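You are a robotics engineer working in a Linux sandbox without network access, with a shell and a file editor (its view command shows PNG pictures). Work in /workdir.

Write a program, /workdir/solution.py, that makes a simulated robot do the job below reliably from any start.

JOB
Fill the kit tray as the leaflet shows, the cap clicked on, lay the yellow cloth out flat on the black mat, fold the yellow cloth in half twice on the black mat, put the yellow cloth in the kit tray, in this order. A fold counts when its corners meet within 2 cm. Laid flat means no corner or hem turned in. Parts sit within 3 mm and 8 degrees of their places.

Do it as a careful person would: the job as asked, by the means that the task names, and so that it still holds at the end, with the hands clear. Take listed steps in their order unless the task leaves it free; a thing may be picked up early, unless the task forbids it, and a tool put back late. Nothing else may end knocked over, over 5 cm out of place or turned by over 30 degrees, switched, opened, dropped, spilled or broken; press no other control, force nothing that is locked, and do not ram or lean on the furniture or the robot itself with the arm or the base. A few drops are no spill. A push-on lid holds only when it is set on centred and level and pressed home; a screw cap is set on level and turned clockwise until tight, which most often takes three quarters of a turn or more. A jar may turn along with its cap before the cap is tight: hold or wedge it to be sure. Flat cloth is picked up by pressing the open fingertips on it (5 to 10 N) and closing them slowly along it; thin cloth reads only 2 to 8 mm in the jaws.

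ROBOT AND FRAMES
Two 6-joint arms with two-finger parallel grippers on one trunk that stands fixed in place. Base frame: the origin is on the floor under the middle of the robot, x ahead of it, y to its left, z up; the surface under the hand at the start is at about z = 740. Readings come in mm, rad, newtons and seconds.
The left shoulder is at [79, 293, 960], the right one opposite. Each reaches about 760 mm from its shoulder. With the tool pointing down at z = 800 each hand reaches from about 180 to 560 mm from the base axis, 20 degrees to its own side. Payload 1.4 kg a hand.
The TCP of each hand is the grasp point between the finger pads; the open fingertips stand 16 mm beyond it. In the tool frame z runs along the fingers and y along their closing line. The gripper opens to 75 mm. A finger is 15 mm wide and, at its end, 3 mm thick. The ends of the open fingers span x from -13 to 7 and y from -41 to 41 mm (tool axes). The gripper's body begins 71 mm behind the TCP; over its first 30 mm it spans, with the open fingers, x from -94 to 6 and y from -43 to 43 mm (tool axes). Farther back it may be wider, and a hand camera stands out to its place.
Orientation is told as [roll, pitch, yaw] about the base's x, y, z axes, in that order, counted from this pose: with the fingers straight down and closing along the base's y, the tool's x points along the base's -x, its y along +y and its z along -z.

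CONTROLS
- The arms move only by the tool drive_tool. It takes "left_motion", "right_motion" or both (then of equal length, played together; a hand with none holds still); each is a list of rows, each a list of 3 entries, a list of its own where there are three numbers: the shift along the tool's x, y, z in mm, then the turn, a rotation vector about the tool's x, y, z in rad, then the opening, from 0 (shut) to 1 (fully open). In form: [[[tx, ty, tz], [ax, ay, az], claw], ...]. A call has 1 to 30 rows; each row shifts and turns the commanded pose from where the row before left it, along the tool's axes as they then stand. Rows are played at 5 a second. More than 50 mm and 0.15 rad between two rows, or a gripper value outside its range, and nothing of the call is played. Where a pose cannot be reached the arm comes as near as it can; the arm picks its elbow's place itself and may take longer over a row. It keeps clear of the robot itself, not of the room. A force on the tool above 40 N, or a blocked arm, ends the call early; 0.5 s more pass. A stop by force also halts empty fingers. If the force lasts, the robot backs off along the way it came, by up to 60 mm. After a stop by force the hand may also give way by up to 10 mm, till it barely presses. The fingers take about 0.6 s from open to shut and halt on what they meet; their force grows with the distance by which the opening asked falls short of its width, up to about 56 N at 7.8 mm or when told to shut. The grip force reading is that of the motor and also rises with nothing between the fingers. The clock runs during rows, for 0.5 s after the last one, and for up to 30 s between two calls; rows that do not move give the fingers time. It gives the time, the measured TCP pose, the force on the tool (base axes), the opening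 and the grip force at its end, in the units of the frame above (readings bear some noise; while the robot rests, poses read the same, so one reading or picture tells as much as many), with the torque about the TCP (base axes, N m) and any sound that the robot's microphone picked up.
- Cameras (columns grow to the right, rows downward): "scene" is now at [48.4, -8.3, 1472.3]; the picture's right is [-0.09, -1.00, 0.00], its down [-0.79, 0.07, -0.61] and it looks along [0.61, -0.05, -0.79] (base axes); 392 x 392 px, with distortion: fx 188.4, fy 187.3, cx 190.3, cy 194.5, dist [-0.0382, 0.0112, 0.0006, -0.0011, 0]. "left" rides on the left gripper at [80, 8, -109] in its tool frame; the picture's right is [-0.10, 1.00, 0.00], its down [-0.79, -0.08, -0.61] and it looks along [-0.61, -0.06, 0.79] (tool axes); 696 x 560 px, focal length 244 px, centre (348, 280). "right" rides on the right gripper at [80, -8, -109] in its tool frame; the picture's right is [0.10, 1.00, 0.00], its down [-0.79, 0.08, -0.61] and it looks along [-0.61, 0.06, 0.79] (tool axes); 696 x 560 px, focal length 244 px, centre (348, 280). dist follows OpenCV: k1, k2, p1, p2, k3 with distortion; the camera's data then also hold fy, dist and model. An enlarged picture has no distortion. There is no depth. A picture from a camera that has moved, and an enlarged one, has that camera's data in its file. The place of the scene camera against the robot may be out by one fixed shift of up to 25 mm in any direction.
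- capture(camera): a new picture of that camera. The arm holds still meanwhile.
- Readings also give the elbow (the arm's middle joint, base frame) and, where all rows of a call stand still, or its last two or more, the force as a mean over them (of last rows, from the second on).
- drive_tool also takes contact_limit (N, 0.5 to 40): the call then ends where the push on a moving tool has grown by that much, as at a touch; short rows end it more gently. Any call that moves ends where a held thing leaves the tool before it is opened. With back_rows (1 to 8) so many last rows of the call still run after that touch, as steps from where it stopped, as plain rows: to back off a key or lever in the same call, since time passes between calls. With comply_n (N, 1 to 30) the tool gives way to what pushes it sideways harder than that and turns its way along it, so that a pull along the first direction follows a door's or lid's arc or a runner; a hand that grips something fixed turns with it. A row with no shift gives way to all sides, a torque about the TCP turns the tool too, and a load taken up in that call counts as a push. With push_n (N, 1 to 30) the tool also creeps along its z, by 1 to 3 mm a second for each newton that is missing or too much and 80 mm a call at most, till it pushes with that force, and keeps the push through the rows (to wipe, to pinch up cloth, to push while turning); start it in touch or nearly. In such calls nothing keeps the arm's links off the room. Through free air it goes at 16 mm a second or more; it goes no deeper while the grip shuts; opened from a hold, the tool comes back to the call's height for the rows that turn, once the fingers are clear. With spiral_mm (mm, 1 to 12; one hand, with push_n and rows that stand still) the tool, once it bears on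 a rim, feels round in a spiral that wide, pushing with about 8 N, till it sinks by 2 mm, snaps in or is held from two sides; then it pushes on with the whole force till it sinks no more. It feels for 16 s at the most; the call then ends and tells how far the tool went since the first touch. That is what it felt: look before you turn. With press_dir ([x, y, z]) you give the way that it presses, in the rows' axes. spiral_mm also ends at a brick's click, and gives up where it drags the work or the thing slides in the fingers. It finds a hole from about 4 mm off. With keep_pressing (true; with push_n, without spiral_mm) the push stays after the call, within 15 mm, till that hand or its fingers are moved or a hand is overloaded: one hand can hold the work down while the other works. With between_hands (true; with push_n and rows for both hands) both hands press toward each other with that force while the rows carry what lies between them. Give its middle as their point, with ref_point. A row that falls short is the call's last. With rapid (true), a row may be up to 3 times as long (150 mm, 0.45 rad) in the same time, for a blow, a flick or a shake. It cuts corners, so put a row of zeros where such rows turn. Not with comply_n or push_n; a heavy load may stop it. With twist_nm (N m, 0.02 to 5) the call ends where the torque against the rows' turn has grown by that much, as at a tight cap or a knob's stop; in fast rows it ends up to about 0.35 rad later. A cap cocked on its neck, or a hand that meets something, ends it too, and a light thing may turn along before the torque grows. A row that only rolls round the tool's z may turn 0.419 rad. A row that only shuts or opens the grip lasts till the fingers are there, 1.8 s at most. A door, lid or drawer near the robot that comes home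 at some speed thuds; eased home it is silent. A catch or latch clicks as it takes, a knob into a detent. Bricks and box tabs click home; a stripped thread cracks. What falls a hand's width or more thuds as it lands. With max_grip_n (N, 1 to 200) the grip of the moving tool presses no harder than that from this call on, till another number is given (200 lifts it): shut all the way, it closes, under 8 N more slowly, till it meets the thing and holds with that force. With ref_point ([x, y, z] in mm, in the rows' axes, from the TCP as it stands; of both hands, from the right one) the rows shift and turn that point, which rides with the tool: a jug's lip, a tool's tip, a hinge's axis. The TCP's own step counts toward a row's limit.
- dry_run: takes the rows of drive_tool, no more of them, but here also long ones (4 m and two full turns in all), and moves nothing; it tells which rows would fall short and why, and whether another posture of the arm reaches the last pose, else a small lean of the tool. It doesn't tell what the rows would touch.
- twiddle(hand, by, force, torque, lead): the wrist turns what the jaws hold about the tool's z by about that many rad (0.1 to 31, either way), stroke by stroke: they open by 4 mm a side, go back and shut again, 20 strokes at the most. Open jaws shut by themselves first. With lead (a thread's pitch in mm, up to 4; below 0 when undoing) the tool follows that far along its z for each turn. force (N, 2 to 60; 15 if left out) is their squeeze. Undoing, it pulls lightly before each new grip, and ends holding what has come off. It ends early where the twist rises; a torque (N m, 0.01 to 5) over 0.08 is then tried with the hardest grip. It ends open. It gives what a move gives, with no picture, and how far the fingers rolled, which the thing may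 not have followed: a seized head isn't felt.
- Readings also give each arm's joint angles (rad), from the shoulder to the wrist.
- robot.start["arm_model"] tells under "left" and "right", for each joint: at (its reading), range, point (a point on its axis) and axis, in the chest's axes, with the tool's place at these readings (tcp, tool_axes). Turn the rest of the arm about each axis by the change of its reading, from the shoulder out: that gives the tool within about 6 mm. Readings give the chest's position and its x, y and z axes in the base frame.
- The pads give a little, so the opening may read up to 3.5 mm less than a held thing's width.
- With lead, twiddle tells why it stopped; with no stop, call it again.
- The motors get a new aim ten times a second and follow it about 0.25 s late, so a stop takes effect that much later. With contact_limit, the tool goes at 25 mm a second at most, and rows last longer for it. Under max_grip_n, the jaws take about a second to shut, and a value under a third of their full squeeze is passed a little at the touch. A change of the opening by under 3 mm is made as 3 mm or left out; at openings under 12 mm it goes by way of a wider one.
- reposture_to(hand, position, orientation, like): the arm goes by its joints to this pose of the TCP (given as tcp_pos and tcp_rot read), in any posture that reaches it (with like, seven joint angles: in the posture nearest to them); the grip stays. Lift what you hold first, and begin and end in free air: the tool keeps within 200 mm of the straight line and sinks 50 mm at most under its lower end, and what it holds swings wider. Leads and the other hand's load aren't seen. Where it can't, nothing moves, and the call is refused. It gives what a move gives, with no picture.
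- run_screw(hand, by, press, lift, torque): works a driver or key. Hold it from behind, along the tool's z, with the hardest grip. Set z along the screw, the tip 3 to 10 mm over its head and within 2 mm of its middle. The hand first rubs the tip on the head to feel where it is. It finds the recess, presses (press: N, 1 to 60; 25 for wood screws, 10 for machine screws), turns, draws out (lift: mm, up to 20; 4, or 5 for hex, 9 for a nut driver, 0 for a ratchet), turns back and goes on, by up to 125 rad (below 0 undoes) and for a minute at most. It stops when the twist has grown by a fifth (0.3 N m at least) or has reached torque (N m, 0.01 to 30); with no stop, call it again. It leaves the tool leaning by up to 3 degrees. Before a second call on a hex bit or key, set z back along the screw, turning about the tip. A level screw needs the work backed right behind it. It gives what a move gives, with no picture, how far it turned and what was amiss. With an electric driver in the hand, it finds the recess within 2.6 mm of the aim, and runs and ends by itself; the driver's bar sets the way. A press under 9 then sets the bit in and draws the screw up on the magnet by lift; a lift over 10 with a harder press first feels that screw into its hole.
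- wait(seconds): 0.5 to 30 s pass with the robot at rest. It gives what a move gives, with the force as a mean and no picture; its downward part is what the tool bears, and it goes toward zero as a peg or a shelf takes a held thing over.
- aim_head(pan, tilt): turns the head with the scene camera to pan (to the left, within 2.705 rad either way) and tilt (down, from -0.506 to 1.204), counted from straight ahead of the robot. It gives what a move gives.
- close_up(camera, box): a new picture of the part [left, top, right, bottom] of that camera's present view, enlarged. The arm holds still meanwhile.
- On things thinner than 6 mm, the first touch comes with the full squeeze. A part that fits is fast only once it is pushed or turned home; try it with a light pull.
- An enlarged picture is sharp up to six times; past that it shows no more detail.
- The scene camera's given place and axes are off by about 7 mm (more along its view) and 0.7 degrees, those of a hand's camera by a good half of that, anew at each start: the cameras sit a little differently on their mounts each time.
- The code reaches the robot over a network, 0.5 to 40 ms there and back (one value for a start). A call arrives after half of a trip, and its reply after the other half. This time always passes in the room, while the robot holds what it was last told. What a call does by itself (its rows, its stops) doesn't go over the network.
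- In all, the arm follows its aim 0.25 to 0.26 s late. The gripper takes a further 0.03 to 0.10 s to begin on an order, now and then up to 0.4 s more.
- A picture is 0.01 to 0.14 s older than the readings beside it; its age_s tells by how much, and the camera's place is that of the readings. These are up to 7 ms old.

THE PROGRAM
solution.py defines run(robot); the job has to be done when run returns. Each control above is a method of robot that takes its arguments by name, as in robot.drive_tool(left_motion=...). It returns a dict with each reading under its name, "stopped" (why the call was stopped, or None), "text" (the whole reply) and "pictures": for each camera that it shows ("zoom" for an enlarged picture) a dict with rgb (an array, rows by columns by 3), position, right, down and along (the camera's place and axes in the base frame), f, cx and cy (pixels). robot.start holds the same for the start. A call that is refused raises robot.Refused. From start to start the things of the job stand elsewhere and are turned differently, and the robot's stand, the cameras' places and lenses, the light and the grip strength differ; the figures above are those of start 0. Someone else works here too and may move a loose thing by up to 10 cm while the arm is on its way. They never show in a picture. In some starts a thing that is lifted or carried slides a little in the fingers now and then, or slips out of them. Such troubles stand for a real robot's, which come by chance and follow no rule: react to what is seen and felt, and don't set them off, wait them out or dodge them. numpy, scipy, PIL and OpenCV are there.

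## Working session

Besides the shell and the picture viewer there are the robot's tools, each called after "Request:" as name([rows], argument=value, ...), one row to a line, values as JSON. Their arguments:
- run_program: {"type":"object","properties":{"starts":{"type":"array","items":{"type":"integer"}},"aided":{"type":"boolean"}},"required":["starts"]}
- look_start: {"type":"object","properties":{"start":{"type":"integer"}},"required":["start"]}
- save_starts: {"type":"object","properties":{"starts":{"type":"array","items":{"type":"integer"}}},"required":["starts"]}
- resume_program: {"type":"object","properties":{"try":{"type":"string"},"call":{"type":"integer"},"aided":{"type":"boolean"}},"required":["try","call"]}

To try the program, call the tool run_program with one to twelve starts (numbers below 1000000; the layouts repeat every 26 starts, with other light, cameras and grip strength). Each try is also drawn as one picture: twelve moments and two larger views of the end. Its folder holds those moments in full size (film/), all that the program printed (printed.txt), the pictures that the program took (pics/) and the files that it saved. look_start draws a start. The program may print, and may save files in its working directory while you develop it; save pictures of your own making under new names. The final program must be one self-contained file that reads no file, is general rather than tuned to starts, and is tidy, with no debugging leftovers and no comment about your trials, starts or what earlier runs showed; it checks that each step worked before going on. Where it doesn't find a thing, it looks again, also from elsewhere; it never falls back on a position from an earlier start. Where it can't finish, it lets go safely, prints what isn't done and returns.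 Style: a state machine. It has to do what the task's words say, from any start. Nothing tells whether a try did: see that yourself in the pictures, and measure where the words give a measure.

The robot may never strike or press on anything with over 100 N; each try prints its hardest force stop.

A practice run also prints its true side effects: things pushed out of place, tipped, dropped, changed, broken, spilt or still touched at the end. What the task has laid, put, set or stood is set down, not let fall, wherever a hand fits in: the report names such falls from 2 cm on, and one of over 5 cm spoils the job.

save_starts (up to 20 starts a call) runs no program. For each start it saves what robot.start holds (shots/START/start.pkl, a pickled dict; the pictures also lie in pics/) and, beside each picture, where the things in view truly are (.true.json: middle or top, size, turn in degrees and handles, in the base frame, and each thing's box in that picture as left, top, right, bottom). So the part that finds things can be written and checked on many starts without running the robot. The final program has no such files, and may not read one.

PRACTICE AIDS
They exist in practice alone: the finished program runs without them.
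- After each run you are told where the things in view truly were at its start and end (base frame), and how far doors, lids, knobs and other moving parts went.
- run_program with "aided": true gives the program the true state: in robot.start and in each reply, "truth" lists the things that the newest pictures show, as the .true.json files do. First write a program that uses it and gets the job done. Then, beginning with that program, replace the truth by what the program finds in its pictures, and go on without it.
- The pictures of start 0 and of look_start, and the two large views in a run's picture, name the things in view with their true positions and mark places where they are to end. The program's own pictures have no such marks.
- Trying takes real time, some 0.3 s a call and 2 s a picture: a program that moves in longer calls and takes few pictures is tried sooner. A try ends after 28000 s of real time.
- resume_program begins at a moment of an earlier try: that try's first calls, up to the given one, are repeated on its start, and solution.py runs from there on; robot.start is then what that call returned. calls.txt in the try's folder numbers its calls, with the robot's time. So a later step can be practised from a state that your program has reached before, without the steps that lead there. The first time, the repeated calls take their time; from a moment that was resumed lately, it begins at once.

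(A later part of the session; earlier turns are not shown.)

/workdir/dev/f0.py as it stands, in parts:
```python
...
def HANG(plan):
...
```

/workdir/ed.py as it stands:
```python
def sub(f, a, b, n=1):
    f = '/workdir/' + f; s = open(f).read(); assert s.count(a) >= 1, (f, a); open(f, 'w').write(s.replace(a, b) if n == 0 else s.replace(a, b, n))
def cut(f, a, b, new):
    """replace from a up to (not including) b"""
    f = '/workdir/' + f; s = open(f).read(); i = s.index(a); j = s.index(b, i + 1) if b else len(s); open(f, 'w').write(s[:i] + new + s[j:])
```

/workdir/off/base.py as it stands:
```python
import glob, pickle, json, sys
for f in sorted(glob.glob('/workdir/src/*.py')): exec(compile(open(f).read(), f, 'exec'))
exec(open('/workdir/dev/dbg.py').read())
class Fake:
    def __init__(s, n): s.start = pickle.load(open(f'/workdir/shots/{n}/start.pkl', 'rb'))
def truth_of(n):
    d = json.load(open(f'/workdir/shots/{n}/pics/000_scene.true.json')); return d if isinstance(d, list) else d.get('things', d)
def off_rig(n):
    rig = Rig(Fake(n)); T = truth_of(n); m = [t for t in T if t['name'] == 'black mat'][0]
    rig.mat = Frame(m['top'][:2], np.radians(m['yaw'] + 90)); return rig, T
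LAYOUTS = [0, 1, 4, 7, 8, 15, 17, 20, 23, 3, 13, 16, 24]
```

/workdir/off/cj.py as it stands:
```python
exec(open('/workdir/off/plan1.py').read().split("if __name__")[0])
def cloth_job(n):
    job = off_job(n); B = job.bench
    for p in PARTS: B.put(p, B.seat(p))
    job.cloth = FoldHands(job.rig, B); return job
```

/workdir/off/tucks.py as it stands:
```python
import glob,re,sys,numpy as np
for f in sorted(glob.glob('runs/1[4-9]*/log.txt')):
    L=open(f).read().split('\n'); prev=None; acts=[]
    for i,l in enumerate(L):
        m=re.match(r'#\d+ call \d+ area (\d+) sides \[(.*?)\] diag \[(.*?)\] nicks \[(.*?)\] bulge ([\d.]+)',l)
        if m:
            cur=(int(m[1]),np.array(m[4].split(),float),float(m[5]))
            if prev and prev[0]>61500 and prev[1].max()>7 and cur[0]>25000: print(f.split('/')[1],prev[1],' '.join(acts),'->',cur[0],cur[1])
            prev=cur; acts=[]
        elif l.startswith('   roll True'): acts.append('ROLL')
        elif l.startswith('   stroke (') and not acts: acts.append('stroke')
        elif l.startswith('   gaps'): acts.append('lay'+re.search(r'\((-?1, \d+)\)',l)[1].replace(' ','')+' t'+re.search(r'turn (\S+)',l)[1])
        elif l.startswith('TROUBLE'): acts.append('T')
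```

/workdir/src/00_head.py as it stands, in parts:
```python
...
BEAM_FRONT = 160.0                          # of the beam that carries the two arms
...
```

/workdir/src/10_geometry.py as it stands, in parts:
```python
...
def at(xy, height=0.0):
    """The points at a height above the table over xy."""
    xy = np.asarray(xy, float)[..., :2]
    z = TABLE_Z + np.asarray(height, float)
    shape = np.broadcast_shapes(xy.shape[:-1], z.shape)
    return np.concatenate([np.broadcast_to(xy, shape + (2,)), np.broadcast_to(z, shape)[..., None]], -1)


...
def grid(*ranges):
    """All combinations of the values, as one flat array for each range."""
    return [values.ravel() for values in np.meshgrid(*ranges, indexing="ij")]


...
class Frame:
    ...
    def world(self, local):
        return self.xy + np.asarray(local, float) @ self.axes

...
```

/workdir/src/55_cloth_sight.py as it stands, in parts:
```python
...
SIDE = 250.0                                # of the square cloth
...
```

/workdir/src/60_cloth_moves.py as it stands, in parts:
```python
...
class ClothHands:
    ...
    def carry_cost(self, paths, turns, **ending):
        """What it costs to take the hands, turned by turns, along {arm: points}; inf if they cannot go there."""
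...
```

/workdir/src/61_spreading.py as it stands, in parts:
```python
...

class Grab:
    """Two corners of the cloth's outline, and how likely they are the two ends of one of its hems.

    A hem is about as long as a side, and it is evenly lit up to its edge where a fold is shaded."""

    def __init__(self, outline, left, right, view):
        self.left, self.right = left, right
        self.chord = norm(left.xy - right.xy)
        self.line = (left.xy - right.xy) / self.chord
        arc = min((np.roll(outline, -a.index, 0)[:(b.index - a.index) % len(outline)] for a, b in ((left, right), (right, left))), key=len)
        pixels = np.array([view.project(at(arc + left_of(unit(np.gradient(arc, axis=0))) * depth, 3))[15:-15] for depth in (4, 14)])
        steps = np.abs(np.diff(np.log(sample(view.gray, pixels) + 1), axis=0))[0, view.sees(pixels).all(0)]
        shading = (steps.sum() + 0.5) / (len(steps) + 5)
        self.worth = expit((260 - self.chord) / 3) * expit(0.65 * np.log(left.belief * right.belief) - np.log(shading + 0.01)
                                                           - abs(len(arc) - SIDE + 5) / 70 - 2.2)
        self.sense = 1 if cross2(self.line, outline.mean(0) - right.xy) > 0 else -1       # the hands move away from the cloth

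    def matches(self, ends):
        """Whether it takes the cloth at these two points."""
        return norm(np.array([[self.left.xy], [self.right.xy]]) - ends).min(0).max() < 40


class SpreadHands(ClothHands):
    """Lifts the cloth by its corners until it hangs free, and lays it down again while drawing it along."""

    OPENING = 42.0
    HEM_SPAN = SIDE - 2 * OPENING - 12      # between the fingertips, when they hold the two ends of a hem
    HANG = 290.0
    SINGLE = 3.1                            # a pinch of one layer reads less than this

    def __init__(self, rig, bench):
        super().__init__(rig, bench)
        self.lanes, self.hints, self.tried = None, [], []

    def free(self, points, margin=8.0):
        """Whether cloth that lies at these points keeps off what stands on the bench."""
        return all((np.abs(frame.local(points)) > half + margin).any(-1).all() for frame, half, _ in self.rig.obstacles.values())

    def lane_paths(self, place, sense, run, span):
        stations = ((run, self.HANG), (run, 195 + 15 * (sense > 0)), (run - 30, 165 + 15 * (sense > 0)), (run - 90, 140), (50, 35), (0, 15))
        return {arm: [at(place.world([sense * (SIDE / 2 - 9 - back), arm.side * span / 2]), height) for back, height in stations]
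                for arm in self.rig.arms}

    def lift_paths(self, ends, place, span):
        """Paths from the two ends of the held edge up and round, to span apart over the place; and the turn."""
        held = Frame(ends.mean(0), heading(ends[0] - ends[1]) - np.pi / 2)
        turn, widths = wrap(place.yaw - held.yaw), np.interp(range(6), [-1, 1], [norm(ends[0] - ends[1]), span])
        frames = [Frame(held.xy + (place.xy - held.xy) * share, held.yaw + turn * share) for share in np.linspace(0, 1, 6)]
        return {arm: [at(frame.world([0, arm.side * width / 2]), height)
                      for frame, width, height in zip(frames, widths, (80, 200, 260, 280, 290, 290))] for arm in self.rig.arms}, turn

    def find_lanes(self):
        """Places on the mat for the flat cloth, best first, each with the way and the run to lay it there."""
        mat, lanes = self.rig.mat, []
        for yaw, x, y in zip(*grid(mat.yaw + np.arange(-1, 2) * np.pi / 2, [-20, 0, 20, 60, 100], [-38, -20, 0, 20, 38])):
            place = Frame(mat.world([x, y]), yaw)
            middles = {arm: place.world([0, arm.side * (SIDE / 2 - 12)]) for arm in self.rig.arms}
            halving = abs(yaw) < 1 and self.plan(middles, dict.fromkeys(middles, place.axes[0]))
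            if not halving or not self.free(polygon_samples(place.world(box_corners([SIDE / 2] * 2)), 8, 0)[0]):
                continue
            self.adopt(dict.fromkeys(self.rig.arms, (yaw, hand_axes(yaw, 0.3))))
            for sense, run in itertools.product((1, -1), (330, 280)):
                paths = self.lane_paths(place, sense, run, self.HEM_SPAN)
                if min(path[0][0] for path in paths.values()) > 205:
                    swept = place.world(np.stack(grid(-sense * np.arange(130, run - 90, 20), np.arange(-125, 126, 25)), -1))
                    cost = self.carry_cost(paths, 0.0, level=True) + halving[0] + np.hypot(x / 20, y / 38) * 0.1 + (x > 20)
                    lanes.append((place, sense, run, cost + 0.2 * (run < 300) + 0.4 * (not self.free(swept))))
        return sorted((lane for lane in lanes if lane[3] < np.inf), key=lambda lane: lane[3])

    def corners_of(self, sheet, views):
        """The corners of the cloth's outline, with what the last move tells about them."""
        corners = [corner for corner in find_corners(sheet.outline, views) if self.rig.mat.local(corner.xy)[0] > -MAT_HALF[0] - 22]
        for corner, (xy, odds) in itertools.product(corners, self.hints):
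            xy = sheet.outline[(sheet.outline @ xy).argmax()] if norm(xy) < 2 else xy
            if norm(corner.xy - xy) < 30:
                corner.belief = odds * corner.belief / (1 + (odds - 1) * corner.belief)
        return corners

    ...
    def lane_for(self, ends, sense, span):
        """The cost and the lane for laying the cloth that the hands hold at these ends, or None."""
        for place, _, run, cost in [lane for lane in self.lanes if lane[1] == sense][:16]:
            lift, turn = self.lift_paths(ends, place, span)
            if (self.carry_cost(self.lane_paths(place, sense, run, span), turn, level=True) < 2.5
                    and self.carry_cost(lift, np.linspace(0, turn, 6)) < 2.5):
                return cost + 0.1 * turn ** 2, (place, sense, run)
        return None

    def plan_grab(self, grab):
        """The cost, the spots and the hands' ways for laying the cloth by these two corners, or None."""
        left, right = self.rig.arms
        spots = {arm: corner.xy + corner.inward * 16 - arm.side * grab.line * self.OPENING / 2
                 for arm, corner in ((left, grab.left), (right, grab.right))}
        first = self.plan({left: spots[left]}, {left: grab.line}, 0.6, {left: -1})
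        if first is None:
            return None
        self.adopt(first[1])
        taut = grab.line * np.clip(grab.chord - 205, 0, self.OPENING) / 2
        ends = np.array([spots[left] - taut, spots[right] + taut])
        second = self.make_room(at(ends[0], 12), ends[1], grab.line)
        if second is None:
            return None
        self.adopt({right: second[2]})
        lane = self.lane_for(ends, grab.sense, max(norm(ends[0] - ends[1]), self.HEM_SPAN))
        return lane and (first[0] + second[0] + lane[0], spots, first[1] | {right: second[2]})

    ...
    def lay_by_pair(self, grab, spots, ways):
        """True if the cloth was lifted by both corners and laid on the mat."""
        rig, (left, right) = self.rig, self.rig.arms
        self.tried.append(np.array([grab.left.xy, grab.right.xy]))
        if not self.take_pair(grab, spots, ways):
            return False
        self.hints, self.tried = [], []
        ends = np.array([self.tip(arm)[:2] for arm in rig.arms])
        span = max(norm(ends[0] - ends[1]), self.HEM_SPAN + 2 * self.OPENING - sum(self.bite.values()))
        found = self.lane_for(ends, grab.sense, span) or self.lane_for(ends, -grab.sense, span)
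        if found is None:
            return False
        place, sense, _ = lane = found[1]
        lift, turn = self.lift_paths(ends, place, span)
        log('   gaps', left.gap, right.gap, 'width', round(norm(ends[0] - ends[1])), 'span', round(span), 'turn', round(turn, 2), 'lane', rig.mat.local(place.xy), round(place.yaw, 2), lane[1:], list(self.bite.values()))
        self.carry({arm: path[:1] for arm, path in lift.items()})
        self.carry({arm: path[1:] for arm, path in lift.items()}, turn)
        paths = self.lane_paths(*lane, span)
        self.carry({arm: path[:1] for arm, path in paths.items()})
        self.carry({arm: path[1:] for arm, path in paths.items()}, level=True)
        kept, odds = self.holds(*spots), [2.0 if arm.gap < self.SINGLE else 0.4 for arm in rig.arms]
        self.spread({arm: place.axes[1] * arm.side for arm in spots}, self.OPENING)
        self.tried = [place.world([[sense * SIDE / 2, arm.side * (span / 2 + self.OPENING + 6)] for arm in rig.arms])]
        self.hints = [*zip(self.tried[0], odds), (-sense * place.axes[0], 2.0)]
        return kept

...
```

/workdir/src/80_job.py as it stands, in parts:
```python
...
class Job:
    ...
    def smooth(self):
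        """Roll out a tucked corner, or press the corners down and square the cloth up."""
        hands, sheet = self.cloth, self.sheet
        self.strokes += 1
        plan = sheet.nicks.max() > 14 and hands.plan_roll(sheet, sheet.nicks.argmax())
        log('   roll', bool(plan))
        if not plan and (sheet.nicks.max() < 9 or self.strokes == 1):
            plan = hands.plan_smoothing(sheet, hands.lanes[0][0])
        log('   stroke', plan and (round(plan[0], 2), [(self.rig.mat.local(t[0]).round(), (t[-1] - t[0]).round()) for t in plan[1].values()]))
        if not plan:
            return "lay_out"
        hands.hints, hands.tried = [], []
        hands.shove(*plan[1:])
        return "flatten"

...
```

```bash
cd /workdir; cat src/60_cloth_moves.py
```

```text
# ---------------------------------------------------------------- handling cloth

PINCH_GAP = 50.0
APART = 22.0                                # the least gap between the two arms


def crowding(gaps):
    """What it costs that the two arms come this near each other."""
    return np.where(gaps > APART, np.clip((APART + 35 - gaps) / 50, 0, 1) ** 2, np.inf)


def tcp_for(tips, axes):
    """The TCP that puts the lowest point of the shut fingertips at tips."""
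    return tips - axes @ [-3.0, 0.0, TIP] + UP * 10 * np.abs(axes[..., 2, :1])


def cheapest_pair(options):
    """The cost and the numbers of the cheapest among one or two arms' (costs, balls) that keep them apart, or None."""
    if min(len(costs) for costs, _ in options) == 0:
        return None
    if len(options) == 1:
        return options[0][0].min(), [options[0][0].argmin()]
    for count, enough in ((1, 0.02), (14, 0.3), (50, np.inf)):
        few = [np.argsort(costs)[np.unique((np.linspace(0, 1, count) ** 3 * (len(costs) - 1)).astype(int))] for costs, _ in options]
        (first, (ones, radii)), (second, (others, _)) = options
        gaps = ball_gap((ones[few[0], None], radii), (others[None, few[1]], radii))
        sums = first[few[0], None] + second[few[1]] + crowding(gaps.reshape(*gaps.shape[:2], -1).min(-1))
        if sums.min() - first.min() - second.min() < enough:
            return sums.min(), [numbers[i] for numbers, i in zip(few, np.unravel_index(sums.argmin(), sums.shape))]
    return None


class ClothHands:
    """Pinches cloth and carries it along paths of the fingertips."""

    TURN, TILT, ROLL = grid(np.arange(-4, 5) * 0.2, np.arange(-9, 13) * 0.1, np.arange(-4, 5) * 0.24)
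    SWIVELS = Rotation.from_euler("ZXY", np.stack([TURN, ROLL, -TILT], -1)).as_matrix()

    def __init__(self, rig, bench):
        self.rig, self.bench = rig, bench
        self.yaw, self.axes, self.bite = {}, {}, {}
        self.holding, self.untouched = set(), False

    def tip(self, arm):
        position, axes = arm.goal
        return position - tcp_for(np.zeros(3), axes)

    def can_touch(self, arm, spots, axes, opening, room=0.12):
        """For any number of spots and axes, whether the fingers can come down on the bench there and touch nothing else."""
        rig, positions = self.rig, tcp_for(at(spots), axes)
        good = rig.allows(arm, positions, axes, room, 10) & rig.allows(arm, positions + UP * 58, axes, room, 10)
        good[good] = rig.clearance(positions[good], axes[good], skim=40, gap=opening) > 6
        return good

    def postures(self, arm, xy, closing, leeway, senses):
        """The costs, yaws and axes of the ways to pinch at xy with the jaws shutting along the line closing."""
        out = heading(xy - arm.base)
        offs = np.arange(-int(leeway / 0.1), int(leeway / 0.1) + 1) * 0.1
        yaws = heading(closing) + np.concatenate([offs + sense * np.pi / 2 for sense in senses])
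        yaw, tilt = grid(out + wrap(yaws - out), np.arange(-0.5, 0.96, 0.05))
        axes = hand_axes(yaw, tilt)
        good = self.can_touch(arm, xy, axes, PINCH_GAP)
        for shift in (25, -15):
            good &= self.rig.allows(arm, tcp_for(at(xy + towards(out) * shift, 50), axes), axes)
        cost = 0.5 * np.abs(tilt) + 0.1 * (yaw - out) ** 2 + 4 * (towards(yaw) @ closing) ** 2
        return cost[good], yaw[good], axes[good]

    def plan(self, spots, closings, leeway=0.0, senses=None):
        """The cost and each hand's (yaw, axes) for pinching at {arm: xy}, or None.

        A hand that is named in senses must face to that side of its closing line."""
        ways = {arm: self.postures(arm, xy, closings[arm], leeway, [senses[arm]] if arm in (senses or ()) else [1, -1])
                for arm, xy in spots.items()}
        best = cheapest_pair([(cost, arm.balls(tcp_for(at(spots[arm]), axes), axes)) for arm, (cost, _, axes) in ways.items()])
        return best and (best[0], {arm: (ways[arm][1][i], ways[arm][2][i]) for arm, i in zip(ways, best[1])})

    def pose(self, arm, xy, height):
        return tcp_for(at(xy, height), self.axes[arm]), self.axes[arm]

    def slide(self, strokes, push, gaps=None, rows=7, others=None):
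        """Press the fingertips on the bench and draw them along {arm: (from, to)} while the jaws go through gaps."""
        paths = dict(others or {})
        for arm, (start, end) in strokes.items():
            touches = self.rig.joint_path(arm, [self.pose(arm, xy, 2) for xy in np.linspace(start, end, rows + 1)])
            paths[arm] = [q + arm.give(q, -UP * push) for q in touches]
        claws = None if gaps is None else dict.fromkeys(strokes, np.linspace(*gaps, rows + 1) / FULL_GAP)
        return self.rig.play(paths, claws)

    def shove_plan(self, tracks, turn):
        """The cost and the hands' axes for drawing fingertips along {arm: points} while they turn, or None.

        A hand that does it alone has its jaws open, so both of its fingertips must be level."""
        options, ways = [], {}
        for arm, points in tracks.items():
            out = np.arctan2(*(points - arm.base).T[::-1])
            swing, tilt = grid(np.arange(-6, 7) * 0.3, np.arange(0, 0.91, 0.15))
            axes = hand_axes(out.mean() + swing[:, None] + turn * np.linspace(-0.5, 0.5, len(points)), tilt[:, None],
                             out if len(tracks) == 2 else None)
            good = self.can_touch(arm, points, axes, 0 if len(tracks) == 2 else 64).all(1)
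            ways[arm], some = axes[good], [0, len(points) // 2, -1]
            balls = arm.balls(tcp_for(at(points), axes[good])[:, some], axes[good][:, some])
            options.append(((0.5 * tilt + 0.1 * swing ** 2)[good], balls))
        best = cheapest_pair(options)
        return best and (best[0], {arm: ways[arm][i] for arm, i in zip(ways, best[1])})

    def shove(self, tracks, axes, push=4.0):
        """Press the fingertips on the cloth and draw it along {arm: points}."""
        rig, starts = self.rig, {arm: points[0] for arm, points in tracks.items()}
        self.approach(starts, {arm: (0, axes[arm][0]) for arm in tracks}, 0 if len(tracks) == 2 else 64)
        self.hover(starts, 16)
        rig.settle(*starts, within=2.5)
        self.hover(starts, 2, step=6)
        self.slide({arm: (xy, xy) for arm, xy in starts.items()}, push, rows=1)
        aims = {arm: points[-1] for arm, points in tracks.items()}
        ends = {arm: aims[arm] + self.touch(arm) - starts[arm] for arm in tracks}
        touches = {arm: rig.joint_path(arm, zip(tcp_for(at(tracks[arm], 2), axes[arm]), axes[arm])) for arm in tracks}
        rig.play({arm: [q + arm.give(q, -UP * push) for q in touches[arm]] for arm in tracks})
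        self.axes = {arm: axes[arm][-1] for arm in tracks}
        for _ in range(3):
            strokes = {arm: (xy, xy + ends[arm] - self.touch(arm)) for arm, xy in aims.items()}
            if max(norm(end - start) for start, end in strokes.values()) < 2:
                break
            self.slide(strokes, push, rows=1)
            aims = {arm: end for arm, (_, end) in strokes.items()}
        self.rise({arm: self.touch(arm) for arm in tracks})

    def rise(self, spots):
        """Stop pressing at {arm: xy} and lift the hands off the cloth."""
        self.hover(spots, 4, step=50)
        self.rig.play({arm: np.linspace(arm.aim, self.rig.raised(arm, arm.aim, 45), 5)[1:] for arm in spots})

    def touch(self, arm):
        """Where over the bench the fingertips are."""
        position, axes = arm.pose
        return (position - tcp_for(np.zeros(3), axes))[:2]

    def hover(self, spots, height, **options):
        self.follow({arm: [self.pose(arm, xy, height)] for arm, xy in spots.items()}, **options)

    def follow(self, goals, **options):
        if not self.rig.move(goals, **options):
            raise Trouble("a hand was stopped on its way: " + str(self.rig.reply["stopped"]))

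    def adopt(self, ways):
        for arm, way in ways.items():
            self.yaw[arm], self.axes[arm] = way

    def approach(self, spots, ways, opening, waiting=None):
        """Swing the hands to over {arm: xy}, while another may go to wait at the joint readings {arm: q}."""
        self.adopt(ways)
        goals = {arm: self.rig.joint_path(arm, [self.pose(arm, xy, 60)])[0] for arm, xy in spots.items()} | (waiting or {})
        self.rig.swing(goals, claws=dict.fromkeys(goals, opening / FULL_GAP))
        untouched, self.untouched = self.untouched, False
        if untouched and not self.bench.cloth_unmoved():
            raise Trouble("the cloth has been moved")

    def pinch(self, spots, opening, push=6.0, slack=None):
        """Pinch the cloth at {arm: xy}, while a hand that holds it already gives way by {arm: shift}; True if all hold it."""
        rig, still = self.rig, {arm: (xy, xy) for arm, xy in spots.items()}
        self.hover(spots, 16, claws=dict.fromkeys(spots, opening / FULL_GAP))
        rig.settle(*spots, within=2.5)
        self.hover(spots, 2, step=6)
        self.slide(still, push, rows=2)
        self.holding |= set(spots)
        others = {arm: rig.joint_path(arm, [(arm.goal[0] + shift * min(i / 5, 1), arm.goal[1]) for i in range(1, 9)])
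                  for arm, shift in (slack or {}).items()}
        if not self.slide(still, push, (opening, 0), others=others):
            rig.sync(*spots)
            self.slide(still, push, (0, 0), 4)
        self.hover(spots, 8, claws=dict.fromkeys(spots, 0))
        return self.holds(*spots)

    def best_pinch(self, arm, near, outward, opening, give):
        """The spot and the (yaw, axes) that pinch the cloth the farthest outward, as the hand's camera shows it; or None."""
        rig, other, options = self.rig, self.rig.other(arm), []
        turns, tilt = np.array([0, -0.3, 0.3, -0.6, 0.6]), np.arcsin(-self.axes[arm][2, 0])
        rests = [other.balls(other.goal[0] + shift, other.goal[1]) for shift in (0, give)]
        for turn, spots in zip(turns, pinch_spots(rig.hand_view(arm), near, outward, towards(self.yaw[arm] + turns + np.pi / 2), opening)):
            index, change = grid(np.arange(len(spots)), np.arange(-3, 4) * 0.12)
            spots, axes = spots[index], hand_axes(self.yaw[arm] + turn, np.clip(tilt + change, -0.5, 1.0))
            good = self.can_touch(arm, spots, axes, opening, 0.05) & (rig.mat.local(spots)[:, 0] > -MAT_HALF[0] - 3)
            for height, rest in itertools.product((0, 55), rests):
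                good[good] = ball_gap(arm.balls(tcp_for(at(spots[good], height), axes[good]), axes[good]), rest) > APART - 6
            merits = spots @ outward - 25 * abs(turn) - 8 * np.abs(change)
            options += [(merits[i], spots[i], (self.yaw[arm] + turn, axes[i])) for i in np.flatnonzero(good)]
        return max(options, key=lambda option: option[0])[1:] if options else None

    def take(self, arm, near, outward, opening, give=np.zeros(3)):
        """With the hand hovering near it, pinch the point of the cloth that juts outward; True if it holds.

        The other hand gives way by so much meanwhile."""
        for _ in range(3):
            found = self.best_pinch(arm, near, outward, opening, give)
            if found is None:
                log('   no spot', arm.name)
                return False
            log('   take', arm.name, (found[0] - near).round(), round(found[1][0] - self.yaw[arm], 2))
            near, (self.yaw[arm], self.axes[arm]) = found
            self.hover({arm: near}, 50, claws={arm: opening / FULL_GAP})
            if self.pinch({arm: near}, opening, slack={self.rig.other(arm): give} if give.any() else None):
                self.bite[arm] = opening
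                return True
            opening, give = opening + 10, np.zeros(3)
            self.hover({arm: near}, 55, claws={arm: opening / FULL_GAP})
            self.holding.discard(arm)
        return False

    def spread(self, outward, opening=PINCH_GAP):
        """Let go by undoing the pinch: press on the cloth and draw the outer fingers along {arm: outward}."""
        self.axes = {arm: arm.goal[1] for arm in outward}
        spots = {arm: self.tip(arm)[:2] for arm in outward}
        ends = {}
        for arm, axes in self.axes.items():
            ends[arm] = spots[arm] + axes[:2, 1] * np.sign(axes[:2, 1] @ outward[arm]) * (opening / 2 + 5)
        self.hover(spots, 2, step=6)
        self.slide({arm: (xy, xy) for arm, xy in spots.items()}, 4, rows=2)
        self.slide({arm: (spots[arm], ends[arm]) for arm in spots}, 4, (0, opening + 8))
        self.holding -= set(spots)
        self.rise(ends)

    def holds(self, *arms):
        return all(0.5 < arm.gap < 25 for arm in arms)

    def carry_axes(self, arm, tip, turn, last, level=False, trail=None):
        """The hand's possible axes with its fingertips at tip, what they cost in twist of the cloth, and the arm's balls."""
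        axes = rot_z(self.yaw[arm] + turn) @ self.SWIVELS @ rot_z(-self.yaw[arm]) @ self.axes[arm]
        cost = self.TURN ** 2 + 0.5 * self.TILT ** 2 + 0.5 * self.ROLL ** 2
        if level and last:
            cost = np.where(self.ROLL == 0, cost + 8 * self.TURN ** 2, np.inf)
        if trail is not None:
            lean = self.ROLL * (left_of(towards(self.yaw[arm] + turn)) @ trail)
            cost = cost + 30 * (self.TURN ** 2 + self.TILT ** 2) + (0.75 - lean) * (0.5 + 4 * last)
        good = cost < np.inf
        good[good] = self.rig.allows(arm, tcp_for(tip, axes[good]), axes[good], 0.16, 13)
        for side, height in itertools.product((-28, 28), (2, 50)) if level and last else ():
            good[good] = self.rig.allows(arm, tcp_for(at(tip[:2] + axes[good, :2, 1] * side, height), axes[good]), axes[good], 0.05, 8)
        return axes[good], cost[good], arm.balls(tcp_for(tip, axes[good]), axes[good])

    def carry_cost(self, paths, turns, **ending):
        """What it costs to take the hands, turned by turns, along {arm: points}; inf if they cannot go there."""
        stations, total = list(zip(*paths.values())), 0.0
        for i, turn in reversed(list(enumerate(np.broadcast_to(turns, len(stations))))):
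            best = cheapest_pair([self.carry_axes(arm, tip, turn, i == len(stations) - 1, **ending)[1:]
                                  for arm, tip in zip(paths, stations[i])])
            if best is None:
                return np.inf
            total += best[0] / len(stations)
        return total

    def carry(self, paths, turn=0.0, step=20.0, **ending):
        """Take the fingertips along {arm: points} while the hands turn.

        Level ends with both fingertips equally high; with trail, the fingers lean that way to lay the ridge over."""
        points = np.array([[self.tip(arm)] + list(path) for arm, path in paths.items()])
        way = np.r_[0, np.cumsum(norm(np.diff(points, axis=1)).max(0) + 1e-6)]
        marks = np.concatenate([np.linspace(a, b, int((b - a) / 50) + 2)[1:] for a, b in zip(way, way[1:])])
        tips = np.array([[np.interp(marks, way, values) for values in path.T] for path in points]).transpose(2, 0, 1)
        options, choices = [], []
        for mark, station in zip(marks, tips):
            options.append([self.carry_axes(arm, tip, turn * mark / way[-1], mark == marks[-1], **ending) for arm, tip in zip(paths, station)])
            best = cheapest_pair([option[1:] for option in options[-1]])
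            if best is None:
                raise Trouble(f"the cloth cannot be carried to {np.round(station.mean(0))}")
            choices.append(best[1])
        goals = {}
        for k, arm in enumerate(paths):
            before, total, backs = arm.goal[1][None], np.zeros(1), []
            for option, choice in zip(options, choices):
                axes, cost, balls = option[k]
                if len(paths) == 2:
                    centres, radii = option[1 - k][2]
                    cost = cost + np.minimum(crowding(ball_gap(balls, (centres[choice[1 - k]], radii))), 100)
                sums = total + 4 * (3 - axes.reshape(-1, 9) @ before.reshape(-1, 9).T)
                before, total = axes, sums.min(1) + cost
                backs.append(sums.argmin(1))
            index, goals[arm] = total.argmin(), []
            for station, option, choice, back in list(zip(tips, options, choices, backs))[::-1]:
                choice[k], axes, index = index, option[k][0][index], back[index]
                goals[arm].insert(0, (tcp_for(station[k], axes), axes))
            self.yaw[arm], self.axes[arm] = self.yaw[arm] + turn, rot_z(turn) @ self.axes[arm]
        self.follow(goals, step=step)

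    def withdraw(self, *arms):
        """Let go of a ridge that lies on its side: open a little and draw the fingers back."""
        self.rig.grip(dict.fromkeys(arms, 0.25), 3)
        self.holding -= set(arms)
        backs = {arm: (arm.goal[0] - arm.goal[1][:, 2] * 30, arm.goal[1]) for arm in arms}
        self.rig.move({arm: [back, (back[0] + UP * 50, back[1])] for arm, back in backs.items()}, step=10)

    def lower(self, arms):
        """Bring the hands that hold the cloth down to the bench, over the mat if they can get there; True if they did."""
        mat = self.rig.mat
        for within in (60, 0, np.inf):
            tips = np.array([self.tip(arm) for arm in arms])
            if tips[:, 2].max() < TABLE_Z + 40:
                return True
            offset = at(mat.world(np.clip(mat.local(tips.mean(0)), -within, within)), 25) - tips.mean(0)
            with contextlib.suppress(Trouble):
                self.carry({arm: [tip + offset * [1, 1, 0], tip + offset] for arm, tip in zip(arms, tips)})
                return True
        return False

    def let_go(self):
        """Set the cloth down; if two hands cannot do that, one of them leaves it to the other."""
        while self.holding:
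            arms = [arm for arm in self.rig.arms if arm in self.holding]
            arms = arms if self.lower(arms) else arms[:1]
            self.rig.grip(dict.fromkeys(arms, 0.6), 5)
            self.holding -= set(arms)
            self.rig.park(*arms)
```

```bash
cd /workdir; sed -i "s/acts.append('lay'+re.search(r'\\\\((-?1, \\\\d+)\\\\)',l)\[1\].replace(' ','')+' t'+re.search(r'turn (\\\\S+)',l)\[1\])/acts.append('lay'+''.join(re.findall(r'\\\\((-?1, \\\\d+)\\\\)',l)))/; s/runs\/1\[4-9\]/runs\/1[6-9]/" off/tucks.py; python3 off/tucks.py | cut -c1-130 | grep -v "stroke ->"; echo; python3 off/tucks.py | grep  "stroke ->" | cut -c1-120 | head -20
```

```text
170_start41 [ 5.7  1.5 15.7  1.7] ROLL -> 62423 [ 4.2  1.1 15.1  5.5]
170_start41 [ 4.2  1.1 15.1  5.5] lay-1, 330 -> 49461 [4.1 1.4 3.5 0.6]
170_start56 [ 1.2  0.8 11.5  4. ] lay-1, 330 -> 63794 [ 2.   0.4 11.4  5.6]
170_start56 [ 1.5  1.3 12.   4.1] lay-1, 330 -> 63488 [1.2 0.4 8.7 6.6]
170_start56 [ 1.   0.3 10.   4.8] lay1, 330 -> 64810 [0.4 1.1 5.9 4.2]
170_start98 [ 7.3 11.9  1.   0.5] lay1, 330 -> 64825 [2.8 4.2 2.2 1.1]
173_start120 [1.3 1.5 9.1 3.7] lay1, 280 -> 64395 [ 2.2 10.3  6.7  4.4]
173_start120 [ 1.6 10.6  8.5  3.4] lay1, 280 -> 64641 [ 1.8  1.1 13.1  6.7]
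173_start120 [ 2.2  1.3 14.4  6.1] lay1, 280 -> 64463 [ 1.5  1.5 11.7  6.3]
173_start120 [ 2.   1.6 15.1  5.4] lay1, 280 -> 64246 [ 2.3  1.8 11.6  6.1]
173_start120 [ 2.2  2.1 13.5  6.2] lay1, 280 -> 60984 [ 1.9  9.5 19.4  7.2]
173_start120 [ 3.1  1.4  4.2 16.6] lay-1, 330 -> 62240 [ 2.6 13.2  0.5 20.5]
173_start120 [ 2.2 12.8  2.2 16.7] lay1, 280 -> 53010 [ 4.2  0.4 21.2  9.1]
173_start128 [38.7  2.6  1.7  2.6] lay-1, 280 -> 65663 [3.1 8.5 1.9 1.3]
174_start131 [ 4.3  0.2  1.3 11.2] lay1, 280 -> 63502 [0.5 1.2 3.  0.8]
174_start155 [ 0.7  0.7 12.7  0.9] lay1, 280 -> 64710 [ 0.4  0.3 12.   1.2]
174_start155 [ 0.3  0.5 12.7  1.2] lay1, 280 -> 64852 [ 0.3  0.5 13.3  1. ]
174_start155 [ 0.3  0.7 12.8  0.8] lay1, 280 -> 65093 [ 0.3  0.4 13.5  0.9]

160_start52 [26.6  7.1  0.3  1.6] stroke -> 63818 [26.9  6.5  0.4  1.9]
170_start56 [ 0.2  0.3 13.6  7.3] stroke -> 64598 [ 1.2  0.8 11.5  4. ]
170_start56 [ 2.   0.4 11.4  5.6] stroke -> 64788 [ 1.5  1.3 12.   4.1]
170_start56 [1.2 0.4 8.7 6.6] stroke -> 64898 [ 1.   0.3 10.   4.8]
170_start98 [ 9.1 13.5  2.5  1. ] stroke -> 64482 [ 7.3 11.9  1.   0.5]
173_start120 [ 0.5  1.4 11.2  6.4] stroke -> 64443 [1.3 1.5 9.1 3.7]
173_start120 [ 2.2 10.3  6.7  4.4] stroke -> 65362 [ 1.6 10.6  8.5  3.4]
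173_start120 [ 1.8  1.1 13.1  6.7] stroke -> 65305 [ 2.2  1.3 14.4  6.1]
173_start120 [ 1.5  1.5 11.7  6.3] stroke -> 65047 [ 2.   1.6 15.1  5.4]
173_start120 [ 2.3  1.8 11.6  6.1] stroke -> 64667 [ 2.2  2.1 13.5  6.2]
173_start120 [ 0.6  0.2  5.5 23.5] stroke -> 64964 [ 3.1  1.4  4.2 16.6]
173_start120 [ 2.6 13.2  0.5 20.5] stroke -> 63062 [ 2.2 12.8  2.2 16.7]
173_start128 [3.1 8.5 1.9 1.3] stroke -> 65539 [2.3 7.  5.1 1.4]
174_start155 [ 1.   0.  12.7  0.5] stroke -> 64202 [ 0.7  0.7 12.7  0.9]
174_start155 [ 0.4  0.3 12.   1.2] stroke -> 64494 [ 0.3  0.5 12.7  1.2]
174_start155 [ 0.3  0.5 13.3  1. ] stroke -> 64538 [ 0.3  0.7 12.8  0.8]
174_start155 [ 0.3  0.4 13.5  0.9] stroke -> 65087 [ 0.2  0.4 13.3  1.1]
```

```bash
cd /workdir; cat off/mk.py; cat off/fold_map.py | head -40; cat dev/f0.py | head -52; sed -n 62,100p dev/f0.py; cat bf.sh
```

```text
exec(open('/workdir/off/base.py').read())
import os
G = {}; log = print
def job_of(run, n):
    if not os.path.exists(f'/workdir/shots/{n}'): os.symlink(f'/workdir/shots/{n % 26}', f'/workdir/shots/{n}')
    job = Job.__new__(Job); job.rig, d = load_state(Fake(n), f'/workdir/runs/{run}_start{n}/state.pkl'); job.troubles, job.clearings, job.widest, job.towed = 0, 0, 0.0, False; job.begin('flatten'); job.home = job.stand = None
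    B = job.bench = Bench(job.rig); job.parts, job.cloth = PartHands(job.rig, B), FoldHands(job.rig, B); B.tray = Tray(*d['tray'])
    for p in PARTS: B.put(p, B.seat(p))
    return job
def look_of(run, n, k): return pickle.load(open(f'/workdir/runs/{run}_start{n}/d{k:02d}.pkl', 'rb'))
exec(open('/workdir/off/cj.py').read())
for arg in sys.argv[1:]:
    n, sx, sy, dx, dy = (list(map(int, arg.split(','))) + [0] * 4)[:5]
    job = cloth_job(n); H, rig = job.cloth, job.rig; B = job.bench
    rig.mat = mat = Frame(rig.mat.xy + [sx, sy], rig.mat.yaw)
    B.move_tray(Tray(B.tray.xy + [sx, sy] + np.array([dx, dy]) @ mat.axes, B.tray.yaw))
    t0 = time.time(); L = H.find_lanes(); t1 = time.time(); place = L[0][0]
    plan = H.plan_halving(place.world(box_corners([126, 126])), B.tray.bed); t2 = time.time()
    out = [arg, 'lanes', len(L), sum(l[1] > 0 for l in L), mat.local(place.xy).round(), round(place.yaw, 2), L[0][1:3], round(L[0][3], 2)]
    if plan:
        f = plan[-1]; pad, ends = f.hem.pad()
        out += ['turn', round(plan[2], 1), f.arm.name, 'c', round(f.cost, 2), 'pad', mat.local(pad.xy).round(), round(pad.yaw, 2)]
        s = H.plan_shove(pad, ends, B.tray.bed)
        out += ['shove', s and (round(s[0], 2), mat.local(s[1].xy).round(), round(wrap(s[1].yaw - pad.yaw), 2))]
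    print(str(' '.join(map(str, out))).replace('np.float64', '').replace('array', ''), 't', round(t1 - t0), round(t2 - t1), flush=True)
def CLOTH(name='', show=True):
    T = G['x'].robot.capture(camera='scene').get('truth'); rig = G['job'].rig
    if not T: return
    if thing(T, 'black mat', 'top') and 'W0' not in G: G['W0'] = [t for t in T if t['name'] == 'black mat']
    if 'W0' in G: G['W'] = truth_frame(rig, G['W0'])
    c = thing(T, 'yellow cloth')
    if c is None or 'W' not in G: return log(name, 'no cloth')
    C = G['W'](c['own_corners']); G['open'] = c['lies_open']
    if show: log(name, np.c_[rig.mat.local(C), C[:, 2] - 740].round().astype(int).tolist(), 'top', c['top_z'] - 740, 'open', c['lies_open'], 'pairs', np.sort([norm(C[i] - C[j]) for i in range(4) for j in range(i)]).round().astype(int).tolist())
    return C
def SHOW(sheet, corners=(), plan=None, name=''):
    v = G['view']; C = CLOTH('  truth'); G['n'] = G.get('n', 0) + 1; M = G['job'].rig.mat
    im = v.rgb[..., ::-1].astype(np.uint8).copy(); px = lambda p: tuple(int(k) for k in v.project(p))
    for i, c in enumerate(() if C is None else C): cv2.circle(im, px(c), 5, (255, 0, 0) if i % 2 else (0, 130, 0), 2)
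    for c in corners: cv2.putText(im, str(int(c.belief * 10)), px(at(c.xy + c.inward * 16, 3)), 0, .55, (0, 0, 200), 2)
    if plan: cv2.arrowedLine(im, px(at(plan[0].right.xy, 3)), px(at(plan[0].left.xy, 3)), (255, 255, 255), 1, tipLength=.05)
    cv2.imwrite(f"s{G['n']:02d}_{name}{G.get('open', '')}.png", im)
    if 'peek' in G: cv2.imwrite(f"p{G['n']:02d}.png", G.pop('peek').rgb[..., ::-1].astype(np.uint8))
    pickle.dump(dict(outline=sheet.outline, view=vdump(v), C=C, mat=(M.xy, M.yaw), hints=G['job'].cloth.hints), open(f"d{G['n']:02d}.pkl", 'wb'))
    log(f"#{G['n']} call", G['x'].robot.n + G.get('call0', 0), 'area', round(sheet.area), 'sides', sheet.sides.round(), 'diag', sheet.diagonals.round(), 'nicks', sheet.nicks.round(1), 'bulge', round(sheet.bulge, 1), *(['worth', round(plan[0].worth, 2), 'hem', round(plan[0].hem, 2), 'chord', round(plan[0].chord)] if plan else []))
    if G['n'] > G.get('max', 99) + 6 * (name != 'flatten') or G.get('once') and (G['job'].troubles or name in G['once']) or G['job'].rig.reply['clock'] > G.get('tmax', 1e9): raise SystemExit
def resumed(robot):
    import glob
    n = start_no(); f = sorted(glob.glob(f'/workdir/runs/*_start{n}/state.pkl'))[-1]
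    if not os.path.exists(f'/workdir/shots/{n}'): os.symlink(f'/workdir/shots/{n % 26}', f'/workdir/shots/{n}')
    job = Job.__new__(Job); job.rig, d = load_state(robot, f); job.troubles, job.clearings, job.widest, job.towed = 0, 0, 0.0, False; job.begin(G.get('state', 'flatten')); job.facing = G.get('facing'); job.home = job.stand = None; rig = job.rig
    B = job.bench = Bench(rig); job.parts, job.cloth = PartHands(rig, B), FoldHands(rig, B); B.tray = Tray(*d['tray'])
    for p in PARTS: B.put(p, B.seat(p))
    return job
@guard
def run(robot):
    robot = Spy(robot)
    class x: pass
    x.robot = robot; G['x'] = x; P = eval('dict(' + open('/workdir/dev/params.txt').read() + ')'); G.update(P)
    if robot.start['clock'] > 1 and P.get('mark'):
        import glob
        job, things = UNMARK(robot, sorted(glob.glob(f"/workdir/runs/*_start{start_no()}/mark_{P['mark']}.pkl"))[-1]); go(job, **things)
    elif robot.start['clock'] > 1:
        job = G['job'] = resumed(robot); job.run(P.get('state', 'flatten'))
    else:
        job = G['job'] = Job(robot); flatten = job.flatten; snap = SNAP
        globals()['SNAP'] = globals()['TRUTH'] = lambda *a: None
        def first():
            save_state(job.rig, 'state.pkl', tray=(job.bench.tray.xy, job.bench.tray.yaw), calls=robot.n); log('PARTS DONE at call', robot.n); job.flatten = flatten
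            return 'flatten'
        job.flatten = first; G['n'] = 0; job.run()
def FILM(name, pts=None):
    rig = G['job'].rig; v = rig.scene_view(np.vstack([at(rig.mat.world(box_corners(MAT_HALF + 10)), h) for h in (0, 120)]) if pts is None else pts); C = CLOTH(name); G['k'] = G.get('k', 0) + 1
    im = v.rgb[..., ::-1].astype(np.uint8).copy()
    for i, c in enumerate(() if C is None else C): cv2.circle(im, tuple(int(k) for k in v.project(c)), 5, (255, 0, 0) if i % 2 else (0, 130, 0), 2)
    cv2.imwrite(f"s{G.get('n', 0):02d}z{G['k']:02d}_{name.strip()}.png", im)
def REL(name, plan):
    cv2.imwrite(f"s{G.get('n', 0):02d}z{G['k']:02d}_{name}.png", v.rgb[..., ::-1].astype(np.uint8))
def MARK(name, **things):
    class P(pickle.Pickler):
        def persistent_id(s, o):
            if isinstance(o, Spy): return 'robot'
            if isinstance(o, type) and globals().get(o.__name__) is o and o.__module__ == Job.__module__: return o.__name__
            if isinstance(o, Part): return 'part%d' % PARTS.index(o)
    job = G['job']; d = job.__dict__.pop('flatten', None)
    P(open(f'mark_{name}.pkl', 'wb')).dump((job, things, {k: G[k] for k in ('W0', 'order', 'n', 'plan') if k in G})); log('MARK', name, 'call +', G['x'].robot.n)
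    if d: job.flatten = d
def UNMARK(robot, path):
    class U(pickle.Unpickler):
        def persistent_load(s, k): return robot if k == 'robot' else PARTS[int(k[4:])] if k.startswith('part') else globals()[k]
    job, things, g = U(open(path, 'rb')).load(); G.update(g); G['job'] = job
    return job, things
def SHOW2(corners, grabs, plan):
    import glob
    M = G['job'].rig.mat; v = G['view']; f = glob.glob(f"s{G['n']:02d}_*.png")
    d = lambda g: g and (round(g.worth, 2), round(g.chord), M.local(g.left.xy).round().astype(int).tolist(), M.local(g.right.xy).round().astype(int).tolist())
    log('   grab', d(plan and plan[0]), *(['best', d(grabs[0])] if grabs and (not plan or plan[0] is not grabs[0]) else []), 'cpu', round(time.process_time()))
    if not f: return
    im = cv2.imread(f[0]); px = lambda p: tuple(int(k) for k in v.project(p))
    for c in corners: cv2.putText(im, str(int(c.belief * 10)), px(at(c.xy + c.inward * 16, 3)), 0, .7, (0, 0, 200), 2)
    if plan: cv2.arrowedLine(im, px(at(plan[0].right.xy, 3)), px(at(plan[0].left.xy, 3)), (255, 255, 255), 2, tipLength=.05)
    cv2.imwrite(f[0], im)
def SNAP2(v, name, pixels):
    im = v.rgb[..., ::-1].astype(np.uint8).copy(); G['k'] = G.get('k', 0) + 1
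    for p in pixels[:, :, [0, 60, -1]].reshape(-1, 2): cv2.circle(im, tuple(int(k) for k in np.clip(p, -999, 999)), 1, (255, 0, 0), -1)
    cv2.imwrite(f"f{G['k']:02d}_{name}.png", im)
def FLAPS(arm, inward):
    C = CLOTH(show=False)
    if C is None: return
    L = (C[:, :2] - G['job'].cloth.touch(arm)) @ np.c_[inward, left_of(inward)]; L = L[np.argsort(L[:, 0])[:2]]
    log('      true flaps', L[np.argsort(-L[:, 1])].round().tolist())
def HANG(plan):
    C = CLOTH(show=False); h = plan.hem; H = G['job'].cloth
    if C is None: return
    out = []
    for arm in (plan.arm, G['job'].rig.other(plan.arm)):
#!/bin/bash
cd /workdir; ./b.sh dev/dbg.py dev/p2.py dev/f0.py
```

```bash
cd /workdir; cp -r src src_v174; cat > /tmp/e1.py <<'E'
from ed import *
f='src/61_spreading.py'
sub(f,'''class SpreadHands(ClothHands):
    """Lifts''','''class Lane:
    """A way to lay the hanging cloth at a place: the hands come down along a run, from a start that may lie aside.

    If it begins beyond the bench's front edge, that edge opens whatever is turned under at the trailing hem."""

    def __init__(self, place, sense, run, aside=0.0, combs=False):
        self.place, self.sense, self.run, self.aside, self.combs, self.cost = place, sense, run, aside, combs, np.inf

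    def paths(self, arms, span):
        run, lift = self.run, 15 * (self.sense > 0)
        stations = ((run, HANG, 1), (run, 195 + lift, 1), (run - 30, 165 + lift, 0.9), (run - 90, 140, 0.7), (50, 35, 0), (0, 15, 0))
        return {arm: [at(self.place.world([self.sense * (SIDE / 2 - 9 - back), arm.side * span / 2 + self.aside * share]), height)
                      for back, height, share in stations] for arm in arms}


class SpreadHands(ClothHands):
    """Lifts''')
sub(f,'''class Grab:
''','''HANG = 290.0                                # from this height the cloth hangs free


class Grab:
''')
sub(f,'    HANG = 290.0\n    SINGLE','    SINGLE')
cut(f,'    def lane_paths(','    def lift_paths(','')
sub(f,'(80, 200, 260, 280, 290, 290))]','(80, 200, 260, 280, HANG, HANG))]')
cut(f,'            for sense, run in itertools.product((1, -1), (330, 280)):','    def corners_of(','''            options = [Lane(place, sense, run) for sense in (1, -1) for run in (330, 280)]
            if yaw == mat.yaw:
                over = (Lane(place, 1, x + SIDE / 2 - 9 - BENCH_EDGE + beyond, aside, True) for beyond in (26, 14) for aside in (0, 30, 60, 90))
                options += [lane for lane in over if self.nearest(lane) > BEAM_FRONT + 18][:1]
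            for lane in options:
                if lane.combs or self.nearest(lane) > BEAM_FRONT + 45:
                    swept = place.world(np.stack(grid(-lane.sense * np.arange(130, lane.run - 90, 20), np.arange(-125, 126, 25)), -1))
                    lane.cost = (self.carry_cost(lane.paths(self.rig.arms, self.HEM_SPAN), 0.0, level=True) + halving[0] + (x > 20)
                                 + 0.1 * np.hypot(x / 20, y / 38) + 0.2 * (lane.run < 300) + 0.4 * (not self.free(swept))
                                 + 0.5 * (not lane.combs) + lane.aside / 300)
                    lanes.append(lane)
        return sorted((lane for lane in lanes if lane.cost < np.inf), key=lambda lane: lane.cost)

    def nearest(self, lane):
        """How near the robot the hands begin a lane."""
        return min(path[0][0] for path in lane.paths(self.rig.arms, self.HEM_SPAN).values())

''')
cut(f,'        for place, _, run, cost in [lane','    def plan_grab(','''        for lane in [lane for lane in self.lanes if lane.sense == sense][:16]:
            lift, turn = self.lift_paths(ends, lane.place, span)
            if (self.carry_cost(lane.paths(self.rig.arms, span), turn, level=True) < 2.5
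                    and self.carry_cost(lift, np.linspace(0, turn, 6)) < 2.5):
                return lane.cost + 0.1 * turn ** 2, lane
        return None

''')
sub(f,'''        place, sense, _ = lane = found[1]
''','''        lane = found[1]
        place, sense = lane.place, lane.sense
''')
sub(f,"round(place.yaw, 2), lane[1:], list","round(place.yaw, 2), (lane.sense, round(lane.run)), lane.aside, 'COMBS' * lane.combs, list")
sub(f,'paths = self.lane_paths(*lane, span)','paths = lane.paths(rig.arms, span)')
sub('src/80_job.py','hands.lanes[0][0]','hands.lanes[0].place')
E
python3 /tmp/e1.py; grep -n "BEAM_FRONT\|^MAT_HALF" src/*.py; cat off/cj.py; grep -n "HANG" dev/*.py | cut -c1-80; cat off/base.py
```

```text
src/00_head.py:22:BEAM_FRONT = 160.0                          # of the beam that carries the two arms
src/00_head.py:23:MAT_HALF = np.array([155.0, 175.0])         # along the bench's depth and width
src/20_arm.py:160:        ahead = self.base[0] + out * np.cos(angles[..., 0]) - BEAM_FRONT
src/30_rig.py:301:        return shift + np.array(list(itertools.product([-120, BEAM_FRONT + margin], [-420, 420], [top - 60, top])))
src/61_spreading.py:81:                options += [lane for lane in over if self.nearest(lane) > BEAM_FRONT + 18][:1]
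src/61_spreading.py:83:                if lane.combs or self.nearest(lane) > BEAM_FRONT + 45:
exec(open('/workdir/off/plan1.py').read().split("if __name__")[0])
def cloth_job(n):
    job = off_job(n); B = job.bench
    for p in PARTS: B.put(p, B.seat(p))
    job.cloth = FoldHands(job.rig, B); return job
dev/f0.py:96:def HANG(plan):
import glob, pickle, json, sys
for f in sorted(glob.glob('/workdir/src/*.py')): exec(compile(open(f).read(), f, 'exec'))
exec(open('/workdir/dev/dbg.py').read())
class Fake:
    def __init__(s, n): s.start = pickle.load(open(f'/workdir/shots/{n}/start.pkl', 'rb'))
def truth_of(n):
    d = json.load(open(f'/workdir/shots/{n}/pics/000_scene.true.json')); return d if isinstance(d, list) else d.get('things', d)
def off_rig(n):
    rig = Rig(Fake(n)); T = truth_of(n); m = [t for t in T if t['name'] == 'black mat'][0]
    rig.mat = Frame(m['top'][:2], np.radians(m['yaw'] + 90)); return rig, T
LAYOUTS = [0, 1, 4, 7, 8, 15, 17, 20, 23, 3, 13, 16, 24]
```

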